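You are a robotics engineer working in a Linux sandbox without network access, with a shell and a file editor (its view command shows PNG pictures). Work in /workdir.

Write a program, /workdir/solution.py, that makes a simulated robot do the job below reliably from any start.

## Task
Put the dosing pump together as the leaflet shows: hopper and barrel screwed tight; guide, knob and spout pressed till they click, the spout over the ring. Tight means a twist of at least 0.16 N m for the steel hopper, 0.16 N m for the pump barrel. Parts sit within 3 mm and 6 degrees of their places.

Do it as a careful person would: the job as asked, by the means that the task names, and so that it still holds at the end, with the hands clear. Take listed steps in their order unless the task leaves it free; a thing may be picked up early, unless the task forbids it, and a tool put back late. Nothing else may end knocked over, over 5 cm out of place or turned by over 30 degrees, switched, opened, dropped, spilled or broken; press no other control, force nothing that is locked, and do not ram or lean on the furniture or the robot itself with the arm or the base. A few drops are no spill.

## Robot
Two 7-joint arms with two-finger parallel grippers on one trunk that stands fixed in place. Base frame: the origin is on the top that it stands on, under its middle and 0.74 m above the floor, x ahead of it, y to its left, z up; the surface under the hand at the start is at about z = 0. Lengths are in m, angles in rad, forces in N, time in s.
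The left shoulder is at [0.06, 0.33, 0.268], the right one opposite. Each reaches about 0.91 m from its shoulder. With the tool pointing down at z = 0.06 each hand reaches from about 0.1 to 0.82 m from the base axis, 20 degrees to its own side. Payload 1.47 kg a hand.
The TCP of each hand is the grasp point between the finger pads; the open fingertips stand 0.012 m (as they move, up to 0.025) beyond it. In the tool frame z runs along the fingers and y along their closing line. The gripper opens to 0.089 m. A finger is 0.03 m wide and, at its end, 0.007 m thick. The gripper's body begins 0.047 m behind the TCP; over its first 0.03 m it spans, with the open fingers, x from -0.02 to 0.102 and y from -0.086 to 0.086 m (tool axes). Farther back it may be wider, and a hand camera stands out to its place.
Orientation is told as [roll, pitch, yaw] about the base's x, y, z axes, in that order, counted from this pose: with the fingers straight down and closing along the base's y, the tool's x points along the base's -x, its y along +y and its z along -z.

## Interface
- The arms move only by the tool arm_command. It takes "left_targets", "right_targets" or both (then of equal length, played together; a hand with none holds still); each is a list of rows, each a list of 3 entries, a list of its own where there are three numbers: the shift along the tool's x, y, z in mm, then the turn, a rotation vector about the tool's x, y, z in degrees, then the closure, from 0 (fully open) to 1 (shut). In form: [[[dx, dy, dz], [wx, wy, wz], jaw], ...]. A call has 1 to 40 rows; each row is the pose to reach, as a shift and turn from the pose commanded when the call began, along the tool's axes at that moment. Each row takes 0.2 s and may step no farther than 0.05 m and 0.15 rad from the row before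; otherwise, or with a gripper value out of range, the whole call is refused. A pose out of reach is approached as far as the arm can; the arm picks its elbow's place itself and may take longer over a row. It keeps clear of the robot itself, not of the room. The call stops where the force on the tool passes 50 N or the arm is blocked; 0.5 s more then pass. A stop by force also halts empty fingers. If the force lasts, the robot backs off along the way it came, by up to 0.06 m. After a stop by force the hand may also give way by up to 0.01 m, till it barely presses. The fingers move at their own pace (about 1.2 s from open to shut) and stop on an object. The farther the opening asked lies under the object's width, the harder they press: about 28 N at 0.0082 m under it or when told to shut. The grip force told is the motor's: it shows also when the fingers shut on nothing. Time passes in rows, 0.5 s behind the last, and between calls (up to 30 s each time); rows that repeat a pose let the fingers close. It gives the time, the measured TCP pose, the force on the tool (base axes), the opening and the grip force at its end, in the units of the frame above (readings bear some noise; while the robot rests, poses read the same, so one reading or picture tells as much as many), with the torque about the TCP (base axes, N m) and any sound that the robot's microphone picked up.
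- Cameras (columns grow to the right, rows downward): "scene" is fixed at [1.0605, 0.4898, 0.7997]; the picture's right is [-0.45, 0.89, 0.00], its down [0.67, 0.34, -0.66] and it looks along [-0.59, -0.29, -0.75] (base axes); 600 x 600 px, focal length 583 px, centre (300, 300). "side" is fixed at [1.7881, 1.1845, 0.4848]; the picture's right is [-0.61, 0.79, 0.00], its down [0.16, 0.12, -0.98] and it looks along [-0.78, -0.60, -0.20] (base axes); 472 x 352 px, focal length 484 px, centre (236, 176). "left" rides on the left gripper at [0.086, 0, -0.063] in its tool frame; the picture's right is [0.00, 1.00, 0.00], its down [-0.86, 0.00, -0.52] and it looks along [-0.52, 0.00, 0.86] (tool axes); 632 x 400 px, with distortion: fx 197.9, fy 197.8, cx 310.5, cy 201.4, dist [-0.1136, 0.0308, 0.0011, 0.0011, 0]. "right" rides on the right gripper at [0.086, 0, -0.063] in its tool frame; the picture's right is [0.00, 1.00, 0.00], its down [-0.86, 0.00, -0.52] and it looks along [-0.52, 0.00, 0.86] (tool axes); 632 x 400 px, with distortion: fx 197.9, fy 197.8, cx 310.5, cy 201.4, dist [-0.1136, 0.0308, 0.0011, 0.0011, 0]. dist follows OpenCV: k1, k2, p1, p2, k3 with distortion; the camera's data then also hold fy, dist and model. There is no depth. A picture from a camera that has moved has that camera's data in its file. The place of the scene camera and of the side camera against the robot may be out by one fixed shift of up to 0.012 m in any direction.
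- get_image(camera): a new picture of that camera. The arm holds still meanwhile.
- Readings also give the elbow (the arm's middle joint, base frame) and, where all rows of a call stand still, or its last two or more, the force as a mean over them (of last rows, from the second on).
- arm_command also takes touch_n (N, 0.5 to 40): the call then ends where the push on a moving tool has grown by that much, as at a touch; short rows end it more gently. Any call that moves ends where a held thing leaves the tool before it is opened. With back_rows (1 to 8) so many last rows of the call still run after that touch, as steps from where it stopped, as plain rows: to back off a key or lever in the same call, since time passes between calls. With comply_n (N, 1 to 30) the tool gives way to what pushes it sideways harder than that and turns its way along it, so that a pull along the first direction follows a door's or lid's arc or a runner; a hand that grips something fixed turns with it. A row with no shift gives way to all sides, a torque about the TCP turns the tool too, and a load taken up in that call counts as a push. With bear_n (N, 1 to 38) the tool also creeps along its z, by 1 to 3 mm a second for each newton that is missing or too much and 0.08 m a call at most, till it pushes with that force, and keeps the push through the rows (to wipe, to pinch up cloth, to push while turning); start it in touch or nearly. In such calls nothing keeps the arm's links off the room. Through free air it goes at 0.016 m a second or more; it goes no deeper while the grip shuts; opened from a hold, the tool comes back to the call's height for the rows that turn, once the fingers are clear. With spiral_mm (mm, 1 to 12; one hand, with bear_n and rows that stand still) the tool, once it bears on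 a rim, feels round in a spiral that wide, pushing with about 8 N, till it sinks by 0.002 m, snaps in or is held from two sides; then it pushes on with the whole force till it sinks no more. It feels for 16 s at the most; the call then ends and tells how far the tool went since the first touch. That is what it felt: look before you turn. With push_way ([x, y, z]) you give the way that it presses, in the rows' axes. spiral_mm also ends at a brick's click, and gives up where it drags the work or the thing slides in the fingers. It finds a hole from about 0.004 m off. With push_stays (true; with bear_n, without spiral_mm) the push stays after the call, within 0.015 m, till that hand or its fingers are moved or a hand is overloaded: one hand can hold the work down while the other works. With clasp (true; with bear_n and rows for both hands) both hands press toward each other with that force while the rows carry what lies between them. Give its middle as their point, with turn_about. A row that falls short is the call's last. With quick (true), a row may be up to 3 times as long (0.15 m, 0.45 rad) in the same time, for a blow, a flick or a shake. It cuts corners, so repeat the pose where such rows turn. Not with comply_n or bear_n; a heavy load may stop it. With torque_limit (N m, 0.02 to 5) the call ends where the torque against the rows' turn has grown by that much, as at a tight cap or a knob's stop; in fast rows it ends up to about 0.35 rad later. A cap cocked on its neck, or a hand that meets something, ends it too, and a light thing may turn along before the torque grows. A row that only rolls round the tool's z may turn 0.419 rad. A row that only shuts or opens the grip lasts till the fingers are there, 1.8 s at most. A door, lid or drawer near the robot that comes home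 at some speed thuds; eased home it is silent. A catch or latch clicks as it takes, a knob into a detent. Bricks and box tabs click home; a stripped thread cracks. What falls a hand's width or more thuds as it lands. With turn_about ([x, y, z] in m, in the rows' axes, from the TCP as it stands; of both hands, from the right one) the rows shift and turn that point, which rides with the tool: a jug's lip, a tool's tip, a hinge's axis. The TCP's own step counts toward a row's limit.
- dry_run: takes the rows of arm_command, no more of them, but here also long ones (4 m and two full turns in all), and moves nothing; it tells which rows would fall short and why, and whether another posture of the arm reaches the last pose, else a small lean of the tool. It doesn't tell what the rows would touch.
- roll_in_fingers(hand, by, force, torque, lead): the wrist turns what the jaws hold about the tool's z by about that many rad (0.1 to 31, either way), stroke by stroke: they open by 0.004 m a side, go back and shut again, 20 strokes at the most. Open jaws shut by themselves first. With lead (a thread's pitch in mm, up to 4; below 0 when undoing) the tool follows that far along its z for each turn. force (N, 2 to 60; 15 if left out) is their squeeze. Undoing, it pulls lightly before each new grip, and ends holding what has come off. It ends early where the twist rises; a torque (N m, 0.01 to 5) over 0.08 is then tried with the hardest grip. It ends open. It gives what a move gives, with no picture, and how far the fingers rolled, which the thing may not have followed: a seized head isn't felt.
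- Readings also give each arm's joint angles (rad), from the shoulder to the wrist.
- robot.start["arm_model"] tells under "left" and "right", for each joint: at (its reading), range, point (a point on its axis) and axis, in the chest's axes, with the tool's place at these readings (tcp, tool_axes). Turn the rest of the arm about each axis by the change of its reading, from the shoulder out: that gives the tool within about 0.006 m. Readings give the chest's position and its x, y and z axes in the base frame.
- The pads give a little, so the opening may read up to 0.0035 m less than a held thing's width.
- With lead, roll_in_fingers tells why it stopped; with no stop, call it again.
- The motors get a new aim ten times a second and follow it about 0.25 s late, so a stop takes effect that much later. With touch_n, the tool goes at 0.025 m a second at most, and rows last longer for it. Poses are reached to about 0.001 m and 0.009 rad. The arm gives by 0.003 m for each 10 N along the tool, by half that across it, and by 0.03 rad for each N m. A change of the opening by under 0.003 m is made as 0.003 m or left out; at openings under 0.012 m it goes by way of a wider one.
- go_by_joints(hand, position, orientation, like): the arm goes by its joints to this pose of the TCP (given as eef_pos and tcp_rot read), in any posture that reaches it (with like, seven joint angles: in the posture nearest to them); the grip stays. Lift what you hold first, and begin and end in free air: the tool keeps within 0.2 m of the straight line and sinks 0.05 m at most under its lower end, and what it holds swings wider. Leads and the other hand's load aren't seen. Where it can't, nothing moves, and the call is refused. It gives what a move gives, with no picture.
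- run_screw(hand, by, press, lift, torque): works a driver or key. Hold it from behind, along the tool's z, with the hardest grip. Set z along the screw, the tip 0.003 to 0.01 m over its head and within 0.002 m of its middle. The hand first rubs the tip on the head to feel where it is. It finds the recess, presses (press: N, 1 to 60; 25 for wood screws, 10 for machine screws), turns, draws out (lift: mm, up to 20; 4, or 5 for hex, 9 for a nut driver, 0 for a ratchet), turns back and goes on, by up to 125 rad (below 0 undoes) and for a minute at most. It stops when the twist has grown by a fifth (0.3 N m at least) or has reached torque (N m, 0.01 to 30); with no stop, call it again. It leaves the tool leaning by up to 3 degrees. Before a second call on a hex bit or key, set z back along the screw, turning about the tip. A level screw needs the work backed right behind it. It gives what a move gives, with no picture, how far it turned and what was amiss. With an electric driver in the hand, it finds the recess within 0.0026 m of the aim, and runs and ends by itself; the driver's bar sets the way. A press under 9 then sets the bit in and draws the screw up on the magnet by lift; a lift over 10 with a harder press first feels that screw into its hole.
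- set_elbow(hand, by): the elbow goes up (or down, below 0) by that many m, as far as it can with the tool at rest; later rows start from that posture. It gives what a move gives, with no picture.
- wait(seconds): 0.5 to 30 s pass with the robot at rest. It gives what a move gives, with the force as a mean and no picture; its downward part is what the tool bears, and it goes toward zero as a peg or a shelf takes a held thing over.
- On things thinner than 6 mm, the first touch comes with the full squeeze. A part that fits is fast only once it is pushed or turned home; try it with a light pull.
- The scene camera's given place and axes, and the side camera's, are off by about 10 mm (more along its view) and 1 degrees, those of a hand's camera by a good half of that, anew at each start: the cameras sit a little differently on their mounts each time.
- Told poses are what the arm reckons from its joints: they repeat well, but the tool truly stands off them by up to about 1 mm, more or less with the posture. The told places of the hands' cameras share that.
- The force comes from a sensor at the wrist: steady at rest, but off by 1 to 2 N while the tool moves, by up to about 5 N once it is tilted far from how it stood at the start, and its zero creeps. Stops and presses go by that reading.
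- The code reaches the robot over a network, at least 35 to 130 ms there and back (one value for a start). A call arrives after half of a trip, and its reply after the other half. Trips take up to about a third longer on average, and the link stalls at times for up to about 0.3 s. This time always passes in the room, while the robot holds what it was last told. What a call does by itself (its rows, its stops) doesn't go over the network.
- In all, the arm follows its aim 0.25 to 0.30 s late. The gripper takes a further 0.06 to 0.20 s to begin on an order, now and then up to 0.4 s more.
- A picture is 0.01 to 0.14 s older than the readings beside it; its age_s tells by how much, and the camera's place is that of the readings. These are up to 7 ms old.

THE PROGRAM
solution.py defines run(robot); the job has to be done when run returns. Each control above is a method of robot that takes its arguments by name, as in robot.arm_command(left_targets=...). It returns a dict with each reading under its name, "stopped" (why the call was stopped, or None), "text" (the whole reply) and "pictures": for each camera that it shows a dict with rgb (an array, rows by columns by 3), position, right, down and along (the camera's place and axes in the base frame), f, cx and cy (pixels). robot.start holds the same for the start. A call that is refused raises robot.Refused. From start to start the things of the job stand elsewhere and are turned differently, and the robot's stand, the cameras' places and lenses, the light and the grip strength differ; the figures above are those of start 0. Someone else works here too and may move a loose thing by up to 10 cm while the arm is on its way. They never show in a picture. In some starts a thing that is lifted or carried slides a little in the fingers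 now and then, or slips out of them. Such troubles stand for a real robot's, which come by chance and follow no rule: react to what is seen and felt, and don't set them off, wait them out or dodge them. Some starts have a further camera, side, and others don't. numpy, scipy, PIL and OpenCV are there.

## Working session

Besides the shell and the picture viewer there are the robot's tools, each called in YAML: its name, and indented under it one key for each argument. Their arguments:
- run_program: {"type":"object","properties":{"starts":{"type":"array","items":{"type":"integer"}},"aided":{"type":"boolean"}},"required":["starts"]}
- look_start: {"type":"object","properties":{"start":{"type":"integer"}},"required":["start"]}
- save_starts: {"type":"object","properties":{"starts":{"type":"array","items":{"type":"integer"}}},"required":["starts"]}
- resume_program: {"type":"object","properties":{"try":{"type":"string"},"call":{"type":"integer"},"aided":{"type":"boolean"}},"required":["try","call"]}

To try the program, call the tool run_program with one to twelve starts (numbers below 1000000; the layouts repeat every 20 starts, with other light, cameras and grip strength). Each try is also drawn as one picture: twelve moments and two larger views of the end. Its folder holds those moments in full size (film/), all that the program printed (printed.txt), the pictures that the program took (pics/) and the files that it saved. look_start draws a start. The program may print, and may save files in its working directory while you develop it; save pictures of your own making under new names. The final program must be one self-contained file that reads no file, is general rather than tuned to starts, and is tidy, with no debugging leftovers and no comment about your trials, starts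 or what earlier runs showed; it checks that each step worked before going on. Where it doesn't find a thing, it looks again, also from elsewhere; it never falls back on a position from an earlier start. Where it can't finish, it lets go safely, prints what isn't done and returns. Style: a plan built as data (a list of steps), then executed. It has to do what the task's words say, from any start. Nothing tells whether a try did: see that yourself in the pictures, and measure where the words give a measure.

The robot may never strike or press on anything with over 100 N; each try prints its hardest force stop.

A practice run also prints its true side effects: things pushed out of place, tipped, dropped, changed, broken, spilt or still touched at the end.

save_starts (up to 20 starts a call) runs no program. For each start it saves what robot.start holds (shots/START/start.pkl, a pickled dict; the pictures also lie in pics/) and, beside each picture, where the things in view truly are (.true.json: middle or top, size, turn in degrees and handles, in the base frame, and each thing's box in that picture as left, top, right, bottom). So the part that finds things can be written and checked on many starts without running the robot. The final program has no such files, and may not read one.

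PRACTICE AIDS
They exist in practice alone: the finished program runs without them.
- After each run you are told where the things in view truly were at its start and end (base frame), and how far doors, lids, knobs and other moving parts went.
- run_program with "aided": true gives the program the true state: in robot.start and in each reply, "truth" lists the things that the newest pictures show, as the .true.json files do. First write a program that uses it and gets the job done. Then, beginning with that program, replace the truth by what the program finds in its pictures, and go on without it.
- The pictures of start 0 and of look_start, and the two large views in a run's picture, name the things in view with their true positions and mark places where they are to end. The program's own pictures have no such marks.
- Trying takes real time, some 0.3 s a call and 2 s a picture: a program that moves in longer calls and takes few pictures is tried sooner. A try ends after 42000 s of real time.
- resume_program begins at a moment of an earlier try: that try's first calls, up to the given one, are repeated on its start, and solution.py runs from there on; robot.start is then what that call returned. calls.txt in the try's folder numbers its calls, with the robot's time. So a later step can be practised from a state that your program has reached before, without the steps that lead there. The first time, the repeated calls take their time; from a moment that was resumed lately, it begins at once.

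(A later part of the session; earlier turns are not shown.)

```bash
cd /workdir; cat build.sh; wc -l src/*; cat src/a_head.py; cat src/c_arm.py
```

```text
#!/bin/sh
# build.sh [final | N (index of the step to resume at)]
cd /workdir; cat src/a_head.py src/b_sight.py src/c_arm.py src/b_zeyes.py src/d_task.py > solution.py
[ "$1" = final ] || { cat src/z_dev.py >> solution.py; echo "RESUME_AT=${1:-0}" >> solution.py; }
cd /tmp && python3 -c "import sys; sys.path.insert(0,'/workdir'); sys.dont_write_bytecode=True; import solution"
  128 src/a_head.py
  323 src/b_sight.py
   71 src/b_zeyes.py
  201 src/c_arm.py
  477 src/d_task.py
   66 src/z_dev.py
 1266 total
"""Assembles the dosing pump with the left hand, guided by that hand's camera."""
from copy import copy
from dataclasses import dataclass, replace

import cv2
import numpy as np
from scipy.optimize import least_squares
from scipy.spatial.transform import Rotation

PI = np.pi
UP = np.array([0.0, 0.0, 1.0])

# The robot. Lengths are in m, angles in rad, forces in N.
SHOULDER = np.array([0.06, 0.33, 0.268])
TOOL_DOWN = np.diag([-1.0, 1.0, -1.0])
FULL_OPENING = 0.089
FINGER_REACH = 0.025  # how far the fingertips may stand beyond the TCP
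CAMERA_PLACE = np.array([0.086, 0.0, -0.063])
RIGHT_HAND_REST = (0.33, -0.40, 0.45)

# Seeing.
MOUNT_SPREAD = np.array([0.004, 0.004, 0.008, 0.012, 0.012, 0.012])  # how far the camera may sit off its told place
SIGHT = 0.42                         # the distance up to which the camera shows a part well
GLIMPSED, SEEN, SURE = 0.2, 0.32, 0.42  # shares of an outline that have to lie on edges of the picture
WORK_AREA = (0.12, 0.04, 0.92, 0.46)  # least x and y, greatest x and y
VIEWPOINTS = [  # x, y, z, swivel of the wrist, tilt
    (0.40, 0.30, 0.27, 2.0, 0.3), (0.30, 0.22, 0.22, 0.6, 0.2), (0.44, 0.22, 0.22, 0.0, 0.3),
    (0.66, 0.27, 0.20, 0.0, 0.4), (0.66, 0.22, 0.20, -1.2, 0.3), (0.54, 0.22, 0.20, -2.6, 0.0),
    (0.52, 0.20, 0.20, -1.4, 0.0), (0.55, 0.22, 0.20, 0.0, 0.0), (0.50, 0.24, 0.20, 1.4, 0.0)]

# The pump. Seats are given in the frame of its base plate.
PUMP = "pump base"
HOPPER_SEAT = (-0.062, 0.020)
BARREL_SEAT = (0.008, 0.020)
SPOUT_SEAT = (0.066, 0.020)
TRAY_FLOOR, SPOUT_HOLDER = 0.004, 0.0245  # heights at which the parts stand at first
OVER_LOOSE_PARTS, OVER_THE_PUMP = 0.125, 0.225
THREAD_PITCH = 0.003
TIGHT = 0.22  # N m, with a margin over the 0.16 asked for
ATTEMPTS = 5


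@dataclass(frozen=True)
class Way:
    """A way to hold a part: the hand's tilt and, unless the part is round, the hand's yaw against it."""
    tilt: float
    facing: float = None


@dataclass(frozen=True)
class Step:
    """One panel of the leaflet: a part, where it goes, how it is fixed and how to hold it."""
    part: str
    fixing: str        # "rest", "screw" or "click"
    seat: tuple
    entry: float       # height of the part's foot where it first meets its seat
    loose: float       # ... where it comes to rest
    home: float        # ... once it is fixed
    width: float       # between the fingers
    opening: float     # of the fingers around it
    pad: float         # height over the foot at which the pads hold it
    depth: float       # distance of that point from the fingertips
    slack: float = 0   # allowance for a slide in the fingers, where the camera can't measure that
    tips: float = 0    # gap between the fingertips that press it home
    ways: tuple = (Way(0.0), Way(0.25), Way(0.4), Way(0.55))

    @property
    def is_round(self):
        return self.ways[0].facing is None


PLAN = [
    Step("inlet valve", "rest", HOPPER_SEAT, 0.090, 0.078, 0.078, 0.013, 0.035, 0.0215, 0.0065, slack=0.005),
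    Step("steel hopper", "screw", HOPPER_SEAT, 0.106, 0.084, 0.078, 0.059, 0.089, 0.080, 0.012),
    Step("hopper lid", "rest", HOPPER_SEAT, 0.176, 0.1695, 0.1695, 0.018, 0.044, 0.0185, 0.006),
    Step("pump barrel", "screw", BARREL_SEAT, 0.090, 0.084, 0.078, 0.0316, 0.055, 0.067, 0.009),
    Step("pump piston", "rest", BARREL_SEAT, 0.153, 0.078, 0.078, 0.010, 0.035, 0.094, 0.010, slack=0.008),
    Step("rod guide", "click", BARREL_SEAT, 0.182, 0.146, 0.145, 0.039, 0.060, 0.008, 0.006, tips=0.017),
    Step("piston knob", "click", BARREL_SEAT, 0.182, 0.175, 0.174, 0.030, 0.052, 0.018, 0.007),
    Step("filling spout", "click", SPOUT_SEAT, 0.078, 0.065, 0.064, 0.007, 0.030, 0.0362, 0.0, slack=0.002,
         ways=tuple(Way(side * tilt, side * PI / 2) for side in (1, -1) for tilt in (0.58, 0.63, 0.7))),
]


class Trouble(Exception):
    """A move or a check went wrong; the step may be tried again."""


def wrap(angle):
    return (angle + PI) % (2 * PI) - PI


def turn(*vector):
    return Rotation.from_rotvec(vector).as_matrix()


def level(angle):
    return np.array([np.cos(angle), np.sin(angle), 0.0])


def at_height(point, z):
    return np.array([point[0], point[1], z])


@dataclass(frozen=True)
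class Place:
    """Where a thing is: the middle of its foot, and its axes."""
    foot: np.ndarray
    axes: np.ndarray

    @property
    def yaw(self):
        return np.arctan2(self.axes[1, 0], self.axes[0, 0])

    def world(self, points):
        return self.foot + points @ self.axes.T

    def local(self, points):
        return (points - self.foot) @ self.axes

    def moved(self, x=0.0, y=0.0, yaw=0.0, z=0.0, roll=0.0, pitch=0.0):
        return Place(self.foot + [x, y, z], turn(roll, pitch, yaw) @ self.axes)


def standing(foot, yaw=0.0):
    return Place(np.array(foot, float), turn(0, 0, yaw))


def azimuth(point):
    return np.arctan2(point[1] - SHOULDER[1], point[0] - SHOULDER[0])


def easy_yaw(point):
    """The yaw at which the wrist is in the middle of its range, the camera facing outward."""
    return azimuth(point) - PI


def fingertip(width):
    """How far the fingertips stand beyond the TCP at this opening."""
    return np.sqrt(0.055 ** 2 - (width / 2 - 0.009) ** 2) - 0.030


@dataclass(frozen=True)
class Pose:
    """A pose of the TCP. A tilt leans the wrist away from the camera's side."""
    place: np.ndarray
    yaw: float
    tilt: float

    @property
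    def axes(self):
        return turn(0, 0, self.yaw) @ turn(0, self.tilt, 0) @ TOOL_DOWN

    @property
    def is_slanted(self):
        return abs(self.tilt) > 0.57

    @staticmethod
    def putting(tool_point, target, yaw, tilt):
        """The pose that brings a point of the tool frame to the target."""
        return Pose(target - Pose(target, yaw, tilt).axes @ tool_point, yaw, tilt)

    def shifted(self, shift):
        return Pose(self.place + shift, self.yaw, self.tilt)

    def way_to(self, goal, stride, swing):
        count = int(max(1, np.ceil(np.linalg.norm(goal.place - self.place) / stride),
                        np.ceil(np.hypot(goal.yaw - self.yaw, goal.tilt - self.tilt) / swing)))
        return [Pose(self.place + (goal.place - self.place) * s, self.yaw + (goal.yaw - self.yaw) * s,
                     self.tilt + (goal.tilt - self.tilt) * s) for s in np.arange(1, count + 1) / count]

    def in_reach(self, spare=0.0):
        along = self.axes[:, 2]
        to_shoulder = SHOULDER - (self.place - 0.247 * along)
        depth = to_shoulder @ along
        span = np.hypot(depth, np.linalg.norm(to_shoulder - depth * along) - 0.076)
        return 0.16 + spare < span < 0.644 - spare and abs(self.yaw - easy_yaw(self.place)) < PI + 0.1

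    def drawn_in(self):
        """The nearest pose on the level line through the shoulder that the arm reaches with ease."""
        outward = level(azimuth(self.place))
        shifts = sorted(np.arange(-0.2, 0.15, 0.005), key=abs)
        return next((pose for pose in (self.shifted(s * outward) for s in shifts) if pose.in_reach(0.015)), self)

    def outline(self, opening):
        """Points on the outside of the gripper and its camera."""
        tip, half = fingertip(opening), opening / 2
        corners = [(0.015, half + 0.007, tip), (0.015, half + 0.012, tip - 0.030), (0.016, half + 0.030, tip - 0.048),
                   (0.016, half + 0.038, tip - 0.060), (0.025, 0.060, -0.075), (0.040, 0.050, -0.110)]
        points = [(sx * x, sy * y, z) for x, y, z in corners for sx in (-1, 0, 1) for sy in (-1, 1)]
        points += [(x, y, -0.047) for x in (0.065, 0.085, 0.105) for y in (-0.024, 0.0, 0.024)]
        return self.place + np.array(points) @ self.axes.T


class Arm:
    """Drives one arm by absolute poses and keeps its latest readings."""

    def __init__(self, robot, side, reading):
        self.robot, self.side, self.reading = robot, side, reading
        self.jaw = self.jaw_for(self.width)
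        self.aim = Pose(self.place, self.read("joint angles")[6] + easy_yaw(self.place) if side == "left" else 0.0, 0.0)
        self.resume()

    def read(self, name):
        return np.array(self.reading[f"{self.side}_{name}"])

    @property
    def place(self):
        return self.read("eef_pos")

    @property
    def axes(self):
        return Rotation.from_euler("xyz", self.read("tcp_rot")).as_matrix() @ TOOL_DOWN

    @property
    def force(self):
        return self.read("contact_force")

    @property
    def twist(self):
        return float(self.read("wrist_torque")[2])

    @property
    def width(self):
        return float(self.read("grip_width"))

    @staticmethod
    def jaw_for(opening):
        return float(np.clip(1 - opening / FULL_OPENING, 0, 1))

    def resume(self):
        """Takes the measured pose for the commanded one."""
        _, tilt, yaw = self.read("tcp_rot")
        self.aim = Pose(self.place, self.aim.yaw + wrap(yaw - self.aim.yaw), tilt)
        self.aim_axes = self.axes

    def rows(self, poses):
        into_tool, rows, last = self.aim_axes.T, [], np.zeros(3)
        for pose in poses:
            short = Rotation.from_matrix(into_tool @ pose.axes).as_rotvec(degrees=True)
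            long = short * (1 - 360 / max(np.linalg.norm(short), 1e-9))
            last = long if np.linalg.norm(long - last) < np.linalg.norm(short - last) - 90 else short
            rows.append([(1000 * into_tool @ (pose.place - self.aim.place)).tolist(), last.tolist(), self.jaw])
        return rows

    def command(self, rows, **options):
        try:
            self.reading = self.robot.arm_command(**{f"{self.side}_targets": rows}, **options)
        except self.robot.Refused as refusal:
            raise Trouble(f"a move was refused ({refusal})") from refusal

    def picture(self):
        return self.robot.get_image(camera=self.side)["pictures"][self.side]

    def fingers(self):
        """The corners of the fingers' links."""
        tip, half = fingertip(self.width), self.width / 2
        links = ([(half, tip), (half + 0.007, tip), (half + 0.012, tip - 0.03), (half, tip - 0.035)],
                 [(half, tip - 0.03), (half + 0.013, tip - 0.025), (half + 0.038, tip - 0.04),
                  (half + 0.045, tip - 0.06), (0.07, -0.05), (half, -0.05)],
                 [(0, -0.04), (0.09, -0.04), (0, -0.06), (0.09, -0.06)])
        return [self.place + np.array([(x, side * y, z) for y, z in link for x in (-0.015, 0.015)]) @ self.axes.T
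                for link in links for side in (-1, 1)]

    def way(self, goals, stride, swing):
        poses = [self.aim]
        for goal in goals:
            poses += poses[-1].way_to(goal, stride, swing)
        return poses[1:]

    def go(self, *goals, stride=0.04, swing=0.13, dwell=0, **options):
        """Moves through the goals; tells whether it got to the last one."""
        poses = self.way(goals, stride, swing)
        poses += poses[-1:] * dwell
        while poses:
            batch, poses = poses[:22], poses[22:]
            self.command(self.rows(batch), **options)
            self.aim, self.aim_axes = batch[-1], batch[-1].axes
            off = np.linalg.norm(self.place - self.aim.place) + 0.1 * np.linalg.norm(self.axes - self.aim_axes)
            if self.reading["stopped"] or off > 0.012:
                self.resume()
                return False
        return True

    def must_go(self, *goals, **options):
        if not self.go(*goals, **options):
            raise Trouble(f"the arm stopped short ({self.reading['stopped'] or 'out of reach'})")

    def can_go(self, *goals):
        try:
            reply = self.robot.dry_run(**{f"{self.side}_targets": self.rows(self.way(goals, 0.5, 1.0))})
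        except self.robot.Refused:
            return False
        return "every row is in reach" in reply["text"]

    def bring(self, tool_point, target, yaw, tilt, within=0.0005):
        """Sets a point of the tool frame on the target, correcting by the readings."""
        goal = Pose.putting(tool_point, target, yaw, tilt)
        self.must_go(goal, dwell=1)
        for _ in range(4):
            miss = target - (self.place + self.axes @ tool_point)
            if np.linalg.norm(miss * [1, 1, 0.5]) < within and np.linalg.norm(self.axes - goal.axes) < 0.012:
                break
            self.resume()
            self.must_go(goal, dwell=1)

    def set_opening(self, opening):
        self.jaw = self.jaw_for(opening)
        self.command([[[0, 0, 0], [0, 0, 0], self.jaw]])

    def push_down(self, force, rows, **options):
        self.command([[[0, 0, 0], [0, 0, 0], self.jaw]] * rows, bear_n=force,
                     push_way=(self.axes.T @ -UP).tolist(), **options)
        self.resume()

    def push_on(self, **options):
        """Aims 6 mm deeper than the arm does now."""
        self.command([[(self.axes.T @ UP * -depth).tolist(), [0, 0, 0], self.jaw] for depth in (2, 4, 6)], **options)
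        self.resume()

    def relax(self):
        """Ends a push: after a stop by touch the arm holds the pose that it is in."""
        if not self.reading["stopped"]:
            self.push_on(touch_n=2)

    def snapped(self):
        return "snap" in self.reading["text"].partition("heard:")[2]
```

```bash
cd /workdir; cat src/d_task.py
```

```text
@dataclass(frozen=True)
class Hold:
    """How a part sits in the fingers."""
    gripped: np.ndarray  # its foot in the tool frame, as it was gripped
    way: Way             # the hand's tilt and yaw that set it upright
    slide: float = 0.0   # how far it has slid down since

    @property
    def up(self):
        return Pose(UP, 0.0, self.way.tilt).axes[2]

    @property
    def foot(self):
        return self.gripped - self.slide * self.up

    @property
    def hang(self):
        return -self.foot @ self.up


class Assembly:
    """Carries out the steps of the plan."""

    def __init__(self, arm):
        self.arm, self.eyes = arm, Eyes(arm)
        self.things = {name: Thing(shape, TRAY_FLOOR) for name, shape in LOOSE_SHAPES.items()}
        self.things["filling spout"] = Thing(LOOSE_SHAPES["filling spout"], SPOUT_HOLDER, COLLAR)
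        self.things[PUMP] = Thing(BASE, 0.0, BOSS, (*BARREL_SEAT, 0.0))
        self.places = {}
        self.surveys = 0
        self.step = None
        self.hold = None      # of the step's part, while it is carried
        self.seated = False   # whether that part is in its seat
        self.fixed = False    # ... and screwed tight or clicked home
        self.bad_grips = []   # yaws at which the hand did not get hold of it

    # Where things are

    def look(self):
        """A view, and the same with the carried part blanked out."""
        view = self.eyes.look()
        return view, view.without(SHAPES[self.step.part].solids(self.carried()) if self.hold else [], self.eyes.mount)

    def survey(self):
        """Looks over the whole work area, each time from other sides, and finds whatever is not in the hand."""
        views = []
        for x, y, z, swivel, tilt in VIEWPOINTS:
            place = np.array([x, y, max(z, self.things[PUMP].shape.top + self.hang() + 0.02)])
            pose = Pose(place, easy_yaw(place) + swivel * (-1) ** self.surveys, tilt).drawn_in()
            self.arm.must_go(pose) if views else self.travel(pose)
            views.append(self.look()[1])
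        sought = {name: thing for name, thing in self.things.items()
                  if not ((self.hold or self.seated) and name == self.step.part)}
        if not self.surveys:
            self.eyes.mount = mount_from_features(views)
            self.places = {name: self.eyes.find(thing, WORK_AREA, views)[0] for name, thing in sought.items()}
            self.eyes.calibrate([(thing.shape, self.places[name]) for name, thing in sought.items()], views)
        self.surveys += 1
        for name, thing in sought.items():
            self.locate(name, WORK_AREA, views)

    def locate(self, name, area, views):
        """Updates the place of a thing, or forgets it where the views don't show the thing."""
        thing = self.things[name]
        place, share = self.eyes.follow(thing.shape, self.places.pop(name), views) if name in self.places else (None, 0)
        if share < SURE:
            elsewhere, share_there = self.eyes.find(thing, area, views)
            if share_there > share + 0.05:
                place, share = elsewhere, share_there
        if share >= SEEN:
            self.places[name] = place

    def place_of(self, name):
        if name not in self.places:
            self.survey()
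        if name not in self.places:
            raise Trouble(f"the {name} is nowhere to be seen")
        return self.places[name]

    def spot(self, name, views):
        """Updates the place of a thing from near; tells how far that is from where it was thought to be."""
        before = self.places[name]
        self.locate(name, (*before.foot[:2] - 0.12, *before.foot[:2] + 0.12), views[-1:])
        if name not in self.places:
            raise Trouble(f"the {name} is not where it was")
        if len(views) > 1 and np.linalg.norm(self.places[name].foot - before.foot) < 0.004:
            self.places[name] = self.eyes.follow(self.things[name].shape, before, views)[0]
        after = self.places[name]
        return np.linalg.norm(after.foot - before.foot) + 0.07 * abs(wrap(after.yaw - before.yaw)) * bool(self.things[name].mark)

    def seat(self, z):
        """The place of the step's part on the pump, at a height."""
        base = self.place_of(PUMP)
        return Place(base.world(np.array([*self.step.seat, z])), base.axes)

    def carried(self):
        """The place of the part in the hand."""
        arm, way = self.arm, self.hold.way
        return Place(arm.place + arm.axes @ self.hold.foot, arm.axes @ Pose(UP, way.facing or 0.0, way.tilt).axes.T)

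    def hang(self):
        return max(self.hold.hang, FINGER_REACH) if self.hold else FINGER_REACH

    # Choosing poses

    def clearance(self, pose, opening):
        """The room between the hand and everything but the step's part."""
        posts = np.vstack([self.things[name].shape.posts(place) for name, place in self.places.items()
                           if name != self.step.part])
        points = pose.outline(opening)[:, None]
        beside = np.linalg.norm(points[..., :2] - posts[:, :2], axis=2) - posts[:, 3]
        return np.maximum(beside, points[..., 2] - posts[:, 2]).min()

    def grip_pose(self, place, way, yaw):
        """The pose that holds the step's part at a place, at or near a yaw."""
        step = self.step
        if way.facing is not None:
            yaw += wrap(place.yaw + way.facing - yaw)
        corner = 0.013 * abs(np.sin(way.tilt)) if step.pad < 0.07 else 0.0  # keeps a tilted fingertip off the part's flange
        return Pose.putting(np.array([0, 0, fingertip(step.width) - step.depth]), place.foot + (step.pad + corner) * UP,
                            yaw, way.tilt)

    def grip_poses(self, place, way, liked_yaw, opening):
        """The poses that hold the step's part at a place with room to spare, each with its cost; the best one first."""
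        middle = easy_yaw(place.foot)
        swivels = np.append(np.linspace(-2.8, 2.8, 29), np.clip(wrap(liked_yaw - middle), -2.8, 2.8))
        found = []
        for swivel in swivels if way.facing is None else (-PI, PI):
            pose = self.grip_pose(place, way, middle + swivel)
            room = self.clearance(pose, opening)
            if room > 0.002 and pose.in_reach() and pose.shifted(0.06 * UP).in_reach():
                cost = 0.3 * abs(wrap(pose.yaw - liked_yaw)) + abs(way.tilt) + 100 * max(0, 0.018 - room)
                found.append((cost + 0.5 * (not pose.in_reach(0.012)), pose))
        return sorted(found, key=lambda option: option[0])

    def seat_poses(self, way):
        seat = self.seat(self.step.loose)
        liked_yaw = seat.yaw - PI if self.step.seat == BARREL_SEAT else easy_yaw(seat.foot)
        return self.grip_poses(seat, way, liked_yaw, self.step.width + 0.011)

    def choose_grip(self):
        """A way to hold the part that also serves at its seat, and the pose for it."""
        step = self.step
        at_seat = {way: self.seat_poses(way) for way in step.ways}
        place = self.place_of(step.part)
        options = [(cost + at_seat[way][0][0] + sum(abs(np.sin(pose.yaw - bad)) < 0.5 for bad in self.bad_grips), way, pose)
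                   for way in step.ways if at_seat[way]
                   for cost, pose in self.grip_poses(place, way, easy_yaw(place.foot), step.opening)]
        for _, way, pose in sorted(options, key=lambda option: option[0])[:12]:
            onward = [] if step.is_round else self.route(pose, at_seat[way][0][1], 0.065)
            if self.arm.can_go(*self.route(self.arm.aim, pose), *onward):
                return way, pose
        raise Trouble("the hand cannot get at it")

    def choose_seat_pose(self, way):
        for _, pose in self.seat_poses(way)[:12]:
            if self.arm.can_go(*self.route(self.arm.aim, pose)):
                return pose
        raise Trouble("the hand cannot get at its seat")

    def choose_stroke(self, place, opening):
        """The longest stroke that the hand has room for around a part: its least and its greatest yaw."""
        yaws = easy_yaw(place) + np.arange(-2.8, 2.81, 0.1)
        free = [self.clearance(Pose(place, yaw, 0.0), opening) > 0.007 for yaw in yaws]
        strokes = [(yaws[i], yaws[j]) for i in range(len(yaws)) for j in range(i + 3, min(i + 17, len(yaws)))
                   if all(free[i:j + 1])]
        if not strokes:
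            raise Trouble("there is no room to turn it")
        return max(strokes, key=lambda stroke: stroke[1] - stroke[0] - 0.05 * abs(np.mean(stroke) - self.arm.aim.yaw))

    # Moving about

    def route(self, start, goal, hang=None):
        """From one pose to another over everything; hang is how far the load reaches under the TCP."""
        hang = hang or self.hang()

        def ascent(pose):
            low = at_height(pose.place, max(pose.place[2], OVER_LOOSE_PARTS + hang))
            high = SHOULDER + level(azimuth(low)) * np.clip(np.linalg.norm((low - SHOULDER)[:2]), 0.27, 0.66)
            high = at_height(high, max(low[2], OVER_THE_PUMP + hang))
            return [replace(pose, place=low), Pose(high, pose.yaw, 0.0 if pose.is_slanted else pose.tilt).drawn_in()]

        return ascent(start) + ascent(goal)[::-1] + [goal]

    def travel(self, goal):
        self.arm.must_go(*self.route(self.arm.aim, goal))

    def go_to_lookout(self, yaw, tilt=0.0):
        """Takes the camera over the seat, high above the pump."""
        pose = Pose(self.seat(OVER_THE_PUMP + self.hang()).foot + 0.06 * level(yaw), yaw, tilt)
        self.travel((replace(pose, tilt=0.0) if pose.is_slanted else pose).drawn_in())

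    def is_over_seat(self):
        return np.linalg.norm((self.arm.place - self.seat(0.0).foot)[:2]) < 0.03 and not self.arm.aim.is_slanted

    def go_over_seat(self):
        if not self.is_over_seat():
            self.travel(self.choose_seat_pose(Way(0.0)).shifted(0.05 * UP))

    def let_go(self):
        """Opens the fingers a little and draws them off the part."""
        arm = self.arm
        self.hold = None
        arm.set_opening(max(arm.width, self.step.width) + 0.011)
        arm.resume()
        arm.must_go(arm.aim.shifted(0.05 * (-arm.axes[:, 2] if arm.aim.is_slanted else UP)), stride=0.02)

    # Taking a part to its seat

    def pick(self):
        arm, step = self.arm, self.step
        for _ in range(3):
            way, grip = self.choose_grip()
            arm.jaw = arm.jaw_for(step.opening)
            above = Pose.putting(CAMERA_PLACE, self.places[step.part].foot, grip.yaw, grip.tilt)
            above = replace(above, place=at_height(above.place, max(0.15, grip.place[2] + 0.06)))
            self.travel(above if above.in_reach(0.005) and way.tilt >= 0 else grip.shifted(0.08 * UP))
            views = [self.eyes.look()]
            if self.spot(step.part, views) > 0.012:
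                continue
            grip = self.grip_pose(self.places[step.part], way, grip.yaw)
            arm.must_go(replace(grip, place=at_height(grip.place, arm.aim.place[2])), grip.shifted(0.04 * UP))
            views.append(self.eyes.look())
            if self.spot(step.part, views) < 0.006:
                return self.grip(way, self.grip_pose(self.places[step.part], way, grip.yaw))
        raise Trouble("it does not stay in one place")

    def grip(self, way, pose):
        arm, step = self.arm, self.step
        arm.bring(np.zeros(3), pose.place + 0.03 * UP, pose.yaw, pose.tilt)
        if arm.go(arm.aim.shifted(-0.03 * UP), touch_n=6):
            arm.set_opening(0)
        if abs(arm.width - step.width) > 0.004:
            self.bad_grips.append(pose.yaw)
            raise Trouble("the fingers did not get hold of it")
        foot = arm.axes.T @ (self.places[step.part].foot - arm.place) * [1, 0, 1]
        self.hold = Hold(foot, replace(way, tilt=arm.read("tcp_rot")[1]))
        arm.must_go(arm.aim.shifted(0.03 * UP), stride=0.01)

    def check_hold(self):
        if self.arm.width < self.step.width / 2:
            raise Trouble("it slipped out of the fingers")

    def watch(self):
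        """Measures how far the carried part has slid, and gives a view of what is around it."""
        self.check_hold()
        view, around = self.look()
        if not self.step.slack:
            unslid = self.carried().moved(z=self.hold.slide)
            rise, share = self.eyes.rise(SHAPES[self.step.part], unslid, [view], np.arange(-0.012, 0.001, 0.002))
            if share > SEEN:
                self.hold = replace(self.hold, slide=-rise if rise < -0.0012 else 0.0)
        return around

    def over_seat(self, z, yaw):
        """What puts the carried part over its seat at a height, as Pose.putting takes it."""
        seat, way = self.seat(z), self.hold.way
        return self.hold.foot, seat.foot, self.grip_pose(seat, way, yaw).yaw, way.tilt

    def carry(self):
        """Brings the part to just over its seat."""
        arm, entry = self.arm, self.step.entry + self.step.slack / 2
        for _ in range(3):
            yaw = self.choose_seat_pose(self.hold.way).yaw
            self.go_to_lookout(yaw, self.hold.way.tilt)
            views = [self.watch()]
            if self.spot(PUMP, views) > 0.01:
                continue
            self.travel(Pose.putting(*self.over_seat(entry + 0.012, yaw)))
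            views.append(self.watch())
            if self.spot(PUMP, views) < 0.005:
                return arm.bring(*self.over_seat(entry + 0.006, yaw))
        raise Trouble("the pump does not stay in one place")

    def is_down(self):
        """Whether the carried part has sunk into its seat."""
        self.check_hold()
        limit = self.step.loose + self.step.slack + 0.002
        if self.carried().foot[2] > limit and not self.step.slack:
            self.watch()
        return self.carried().foot[2] <= limit

    def lower(self):
        """Lowers the part into its seat. Where it lands on the rim, aims anew, and at last feels for the way in."""
        arm = self.arm
        for feel in (False, False, True, True):
            arm.go(arm.aim.shifted((self.step.loose - 0.004 - self.carried().foot[2]) * UP), touch_n=3)
            if feel and not self.is_down():
                arm.push_down(5, 4, spiral_mm=4)
                arm.relax()
                arm.go(arm.aim.shifted((self.step.loose - 0.004 - self.carried().foot[2]) * UP), touch_n=3)
            if self.is_down():
                self.seated = True
                return
            arm.must_go(arm.aim.shifted(0.006 * UP))
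            self.spot(PUMP, [self.watch()])
            arm.bring(*self.over_seat(self.carried().foot[2] - 0.001, arm.aim.yaw))
        raise Trouble("it does not go into its seat")

    # Fixing it there

    def inspect(self, z):
        """Checks by sight that the part stands in its seat, no higher than z; tells how much higher it is."""
        arm, step = self.arm, self.step
        part = SHAPES[step.part].beside(self.things[PUMP].shape.shifted((*-np.array(step.seat), -z)))
        for look_again in (False, True):
            if look_again or not self.is_over_seat():
                self.go_to_lookout(arm.aim.yaw - look_again * 0.8 * np.sign(arm.aim.yaw - easy_yaw(arm.place)))
            view = self.eyes.look()
            self.spot(PUMP, [view.without(SHAPES[step.part].solids(self.seat(z)), self.eyes.mount)])
            if step.is_round:
                rise, share = self.eyes.rise(part, self.seat(z), [view], np.arange(-0.006, 0.013, 0.002))
                right = rise < 0.003 + step.slack / 2
            else:
                swing, share = self.eyes.swing(part, self.seat(z), [view])
                rise, right = 0.0, abs(swing) < np.radians(5)
            if right and share > GLIMPSED:
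                return rise
        if step.fixing == "rest" or not self.fixed:
            self.seated = False
            self.places.pop(step.part, None)
            if share > GLIMPSED:
                self.places[step.part] = self.seat(z + rise)
        raise Trouble("it is not seen sitting in its seat")

    def screw(self):
        arm, step = self.arm, self.step
        foot = self.seat(step.loose + min(0.0, self.inspect(step.loose)))
        self.go_over_seat()
        grip = self.grip_pose(foot, Way(0.0), 0.0).place
        lowest = grip - (foot.foot[2] - step.home) * UP
        opening = step.width + 0.010
        low, high = self.choose_stroke(lowest, opening)
        arm.must_go(replace(arm.aim, place=at_height(arm.aim.place, grip[2] + 0.05)), Pose(grip + 0.05 * UP, high, 0.0))
        arm.set_opening(opening)
        arm.bring(np.zeros(3), grip + 0.03 * UP, high, 0.0, 0.001)
        arm.must_go(arm.aim.shifted(-0.03 * UP), touch_n=6)
        for _ in range(int(7 * PI / (high - low)) + 3):
            arm.bring(np.zeros(3), grip, high, 0.0, 0.001)
            idle = arm.twist
            arm.set_opening(0)
            self.check_hold()
            sink = (high - low) / (2 * PI) * THREAD_PITCH
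            if not arm.go(Pose(arm.aim.place - sink * UP, low, 0.0), torque_limit=0.08) and self.tighten(low, idle):
                return self.let_go()
            grip = at_height(grip, max(lowest[2], grip[2] - (high - arm.aim.yaw) / (2 * PI) * THREAD_PITCH))
            arm.set_opening(opening)
        raise Trouble("it does not come tight")

    def tighten(self, low, idle):
        """Turns on in small steps, reading the twist at rest; tells whether that came to be tight."""
        arm, twists = self.arm, [0.0]
        while arm.aim.yaw > low - 0.05 and len(twists) < 30 and (len(twists) < 6 or max(twists[-3:]) > 0.06):
            arm.must_go(Pose(arm.aim.place, arm.aim.yaw - 0.035, 0.0), dwell=2)
            twists.append(arm.twist - idle)
            if min(twists[-2:]) >= TIGHT or twists[-1] >= 1.5 * TIGHT:
                return True
        return False

    def press(self):
        """Presses ever harder, straight down, until the part snaps home."""
        arm = self.arm
        for force in (10, 18, 25, 31, 38, 38):
            arm.push_down(force, 6, comply_n=2)
            if arm.snapped():
                break
        else:
            arm.push_on()
        self.fixed = arm.snapped()
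        arm.relax()
        if not self.fixed:
            raise Trouble("it does not click")

    def press_with_tips(self):
        arm, step = self.arm, self.step
        self.inspect(step.loose)
        self.go_over_seat()
        top = self.seat(step.loose + SHAPES[step.part].top).foot
        arm.bring(np.array([0, 0, fingertip(step.tips)]), top + 0.012 * UP, arm.aim.yaw, 0.0)
        arm.set_opening(step.tips)
        if arm.go(arm.aim.shifted(-0.018 * UP), touch_n=4):
            raise Trouble("the fingertips did not meet it")
        self.press()
        arm.must_go(arm.aim.shifted(0.04 * UP), stride=0.02)
        arm.set_opening(step.opening)

    def press_in_hand(self):
        """Presses home a part that has to face a certain way, without letting go of it."""
        arm = self.arm
        self.spot(PUMP, [self.watch()])
        foot, _, yaw, tilt = self.over_seat(0.0, arm.aim.yaw)
        if abs(yaw - arm.aim.yaw) > 0.025:
            arm.must_go(Pose.putting(foot, self.carried().foot, yaw, tilt))
        self.press()

    # Whole steps

    def attempt(self):
        step = self.step
        if not self.seated:
            if not self.hold:
                self.pick()
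            self.carry()
            self.lower()
        if self.hold:
            if not step.is_round:
                self.press_in_hand()
            self.let_go()
        if step.fixing == "screw":
            self.screw()
        elif step.fixing == "click" and not self.fixed:
            self.press_with_tips()
        self.fixed = True
        self.inspect(step.home)

    def recover(self):
        """Gets the hand clear after a trouble."""
        arm, step = self.arm, self.step
        if self.hold and arm.width > step.width / 2 and not self.fixed:
            self.seated = False
            arm.must_go(arm.aim.shifted(max(0.01, step.entry + 0.015 - self.carried().foot[2]) * UP), stride=0.02)
        else:
            self.seated &= step.is_round or self.fixed
            if self.hold and step.is_round and PUMP in self.places:
                self.seated = np.linalg.norm((self.carried().foot - self.seat(0.0).foot)[:2]) < 0.005
            self.let_go()

    def do(self, step):
        self.step, self.hold, self.seated, self.fixed, self.bad_grips = step, None, False, False, []
        for attempts_left in reversed(range(ATTEMPTS)):
            try:
                self.attempt()
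                break
            except Trouble as trouble:
                print(f"{step.part}: {trouble}")
                self.recover()
                if not attempts_left:
                    raise
        self.add_to_pump(step)

    def add_to_pump(self, step):
        del self.things[step.part]
        self.places.pop(step.part, None)
        pump = self.things[PUMP]
        self.things[PUMP] = replace(pump, shape=pump.shape + SHAPES[step.part].shifted((*step.seat, step.home)))
        if step.part == "hopper lid":
            self.things[PUMP] = replace(self.things[PUMP], mark=SHAPES[step.part], marked_at=(*step.seat, step.home))

    def withdraw(self):
        """Sets a part that is still held back where it stood, and takes the hand clear of the pump."""
        arm = self.arm
        if self.hold:
            way, place = self.hold.way, self.places[self.step.part]
            options = self.grip_poses(place, way, easy_yaw(place.foot), self.step.opening)
            yaw = options[0][1].yaw if options else arm.aim.yaw
            self.travel(Pose.putting(self.hold.foot, place.foot + 0.03 * UP, yaw, way.tilt))
            arm.go(arm.aim.shifted(-0.035 * UP), touch_n=4)
            self.let_go()
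        arm.go(replace(arm.aim, place=at_height(arm.aim.place, max(arm.aim.place[2], OVER_THE_PUMP + 0.06))).drawn_in())


def run(robot):
    right = Arm(robot, "right", robot.start)
    job = None
    to_do = list(PLAN)
    try:
        right.go(Pose(at_height(right.place, RIGHT_HAND_REST[2]), 0.0, 0.0), Pose(np.array(RIGHT_HAND_REST), 0.0, 0.0))
        job = Assembly(Arm(robot, "left", right.reading))
        while to_do:
            job.do(to_do[0])
            print(f"{to_do.pop(0).part}: done")
    except Trouble as trouble:
        print(f"Not done: {', '.join(step.part for step in to_do)} ({trouble})")
    try:
        job and job.withdraw()
    except Trouble as trouble:
        print(f"The hand is not clear of the work ({trouble})")
```

```bash
cd /workdir; cat src/b_zeyes.py; cat src/z_dev.py
```

```text
@dataclass(frozen=True)
class Thing:
    """A shape that stands at a height. One that isn't round is found by a round mark on it."""
    shape: Shape
    z: float
    mark: Shape = None
    marked_at: tuple = (0.0, 0.0, 0.0)


class Eyes:
    """Finds things in the pictures of a hand's camera."""

    def __init__(self, arm):
        self.arm, self.mount = arm, np.zeros(6)

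    def look(self):
        return View(self.arm.picture()).without(self.arm.fingers(), self.mount)

    def fit(self, shape, starts, views, spread=(0.003, 0.003, 0.03), **options):
        """The best of the places that a shape settles in from several starts, and the share of it that is seen there."""
        fits = []
        for start in starts:
            change, share = adjust(lambda x: [(view, shape, start.moved(*x), self.mount) for view in views], spread, **options)
            fits.append((start.moved(*change), share * colouring(shape, start.moved(*change), views, self.mount)))
        return max(fits, key=lambda fit: fit[1])

    def follow(self, shape, place, views):
        """The place of a shape that stands within a few mm of the given one, and the share of it that is seen."""
        views = [view for view in views if np.linalg.norm(view.place - place.foot) < SIGHT]
        return self.fit(shape, [place] + [place.moved(*0.0025 * level(way)[:2]) for way in np.arange(4) * PI / 2], views)

    def rise(self, shape, place, views, rises):
        """How much higher than the given place a shape stands, and the share of it that is seen."""
        found, share = self.fit(shape, [place.moved(z=z) for z in rises], views, (0.0003, 0.0003, 0.003, 0.004),
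                                reaches=(2.5, 2, 1.5, 1.5))
        return found.foot[2] - place.foot[2], share

    def swing(self, shape, place, views):
        """How far a shape is turned from the given place, and the share of it that is seen."""
        found, share = self.fit(shape, [place.moved(yaw=yaw) for yaw in np.arange(-0.2, 0.21, 0.1)], views, (0.0005, 0.0005, 0.1))
        return wrap(found.yaw - place.yaw), share

    def turned_about_mark(self, thing, mark, views):
        """The likeliest place of a thing whose mark is at the given point."""
        places = [standing(mark - turn(0, 0, yaw) @ thing.marked_at, yaw) for yaw in np.arange(-PI, PI, 0.05)]
        return max(places, key=lambda place: likeness(thing.shape, place, np.zeros((1, 3)), views, self.mount)[0])

    def find(self, thing, area, views):
        """The place of a thing within an area, and the share of it that is seen."""
        shape = thing.mark or thing.shape
        fits = []
        for place in search(shape, area, thing.z + thing.marked_at[2], views, self.mount):
            if thing.mark:
                place = self.turned_about_mark(thing, self.fit(shape, [place], views)[0].foot, views)
            fits.append(self.follow(thing.shape, place, views))
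        return max(fits, key=lambda fit: fit[1])

    def calibrate(self, things, views):
        """Refines the camera's mount together with the places of known shapes."""
        pairs = [(index, view) for index, (_, place) in enumerate(things) for view in views
                 if np.linalg.norm(view.place - place.foot) < SIGHT]
        mount = self.mount

        def sightings(x):
            places = [place.moved(*change) for (_, place), change in zip(things, x[6:].reshape(-1, 3))]
            return [(view, things[index][0], places[index], mount + x[:6]) for index, view in pairs]

        change, _ = adjust(sightings, [*MOUNT_SPREAD, *(0.003, 0.003, 0.03) * len(things)])
        self.mount = mount + change[:6]




# ---- development logging
import functools,time as _t
_L=open('log.txt','w'); _S={'n':0,'T':{},'pic':0}
def _log(*a): print(*a,file=_L,flush=True)
def _r(x,k=1000): return np.round(np.array(x,float)*k,1).tolist()
def _truth(o):
    t=o.get('truth') or []
    for x in (t['things'] if isinstance(t,dict) else t): _S['T'][x['name']]=x
def _tr(name):
    t=_S['T'].get('dosing pump base' if name==PUMP else name)
    return '' if not t else 'TRUE %s y%s t%s z%s'%(_r(t['centre'][:2]),t['yaw'],t['tilt'],_r(t['foot_top_z']))
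def _wrap(cls,name,after=None):
    f=getattr(cls,name)
    @functools.wraps(f)
    def g(s,*a,**k):
        if not after: _log('#%d %s'%(_S['n'],name), s.step.part if name=='attempt' else '')
        o=f(s,*a,**k)
        if after: after(s,o,*a,**k)
        return o
    setattr(cls,name,g)
def _cmd(s,o,rows,**k):
    l=s.reading; _truth(l); j=_S.get('job')
    if k or l['stopped'] or 'heard' in l['text'] or 'reach' in l['text']:
        ex=[x[:110] for x in l['text'].split('\n') if not x.startswith(('left_','right_','chest','clock','left joints','stopped'))]
        _log('   #%d t%.0f'%(_S['n'],l['clock']),' '.join('%s=%s'%(a[:6],b) for a,b in k.items() if a!='push_way'),'p',_r(s.place),'rot',np.round(s.read('tcp_rot'),2).tolist(),'F',_r(s.force,1),'Tz %.2f w%.1f'%(s.twist,1000*s.width),'foot %s'%_r(j.carried().foot) if j and j.hold else '',(l['stopped'] or '')[13:50],ex or '')
_wrap(Arm,'command',_cmd)
_wrap(Eyes,'follow',lambda s,o,sh,p,v:_S.get('quiet') or _log('     follow',len(v),_r(o[0].foot),'y%.1f'%np.degrees(o[0].yaw),'share %.2f'%o[1]))
_wrap(Eyes,'rise',lambda s,o,*a:_log('     rise %.1f share %.2f'%(1000*o[0],o[1]),_tr(_S['job'].step.part)))
_wrap(Eyes,'swing',lambda s,o,*a:_log('     swing %.1f share %.2f'%(np.degrees(o[0]),o[1]),_tr(_S['job'].step.part)))
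_find=Eyes.find
def _f(s,*a):
    _S['quiet']=1; o=_find(s,*a); _S['quiet']=0; _log('     FIND',_r(o[0].foot),'y%.1f'%np.degrees(o[0].yaw),'share %.2f'%o[1]); return o
Eyes.find=_f
_wrap(Assembly,'spot',lambda s,o,n,v:_log('    spot',n,'pic',_S['pic'],'moved %.1f'%(1000*o),_tr(n)))
_wrap(Assembly,'is_down',lambda s,o:_log('    DOWN' if o else '    RIM',s.step.part,_r(s.carried().foot),'seat',_r(s.seat(s.step.loose).foot),_tr(s.step.part)))
_wrap(Assembly,'choose_grip',lambda s,o:_log('    grip',o[0],'swivel %.2f'%(o[1].yaw-easy_yaw(o[1].place))))
_wrap(Assembly,'tighten',lambda s,o,l,idle:_log('    tighten',o,'%.2f'%(s.arm.twist-idle)))
_wrap(Eyes,'calibrate',lambda s,o,*a:_log('  mount',_r(s.mount)))
for _n in 'attempt survey grip carry lower inspect screw press recover withdraw'.split(): _wrap(Assembly,_n)
_init=Assembly.__init__
def _i(s,arm):
    _init(s,arm); _S['job']=s
    for st in _SKIP: s.add_to_pump(st)
Assembly.__init__=_i
_run=run; _SKIP=[]
def run(robot):
    global PLAN,print
    _truth(robot.start)
    for name in('arm_command','dry_run','get_image'):
        def w(f=getattr(robot,name),name=name,**k):
            _S['n']+=1
            if _S['n']>1500: raise RuntimeError('too many calls')
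            o=f(**k)
            if name=='get_image': _S['pic']+=1; _truth(o)
            if name=='dry_run' and 'every row is in' not in o['text']: _log('    dry:',o['text'][:260].replace('\n',' | '))
            return o
        setattr(robot,name,w)
    import builtins
    def print(*a,**k):
        if k: return builtins.print(*a,**k)
        builtins.print('PRINT',*a,file=_L,flush=True)
        if not a[0].endswith(': done'): builtins.print(*a)
    if robot.start['clock']>1: _SKIP[:]=PLAN[:RESUME_AT]; PLAN=PLAN[RESUME_AT:]
    _run(robot); _log('end calls',_S['n'],'t',_S['job'].arm.reading['clock'],'cpu %.0f'%_t.process_time())
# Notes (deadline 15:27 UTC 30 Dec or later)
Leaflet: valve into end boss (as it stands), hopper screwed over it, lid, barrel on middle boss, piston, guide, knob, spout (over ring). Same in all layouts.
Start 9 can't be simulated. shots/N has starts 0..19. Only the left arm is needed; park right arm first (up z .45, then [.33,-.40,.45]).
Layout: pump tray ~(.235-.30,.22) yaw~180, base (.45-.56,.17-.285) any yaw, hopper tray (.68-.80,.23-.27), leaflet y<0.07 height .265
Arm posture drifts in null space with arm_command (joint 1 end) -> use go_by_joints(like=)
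Left q7 = yaw - azimuth + pi (limit 3.054) -> keep yaw-azimuth in (-6.19,-0.09), middle -pi = camera on the outer side. Vertical-tool reach 0.72 from shoulder (.06,.33): lid & hopper need a tilted grasp.
Vertical tool needs r>=~0.22 from shoulder (q4 limit) -> spout (r .14-.19) needs tilt. Gripper = xArm G1: finger pivot y = w/2+.026 (+.012 radius), .049..037 behind TCP; tips .012(open)..025(shut) beyond TCP.
```

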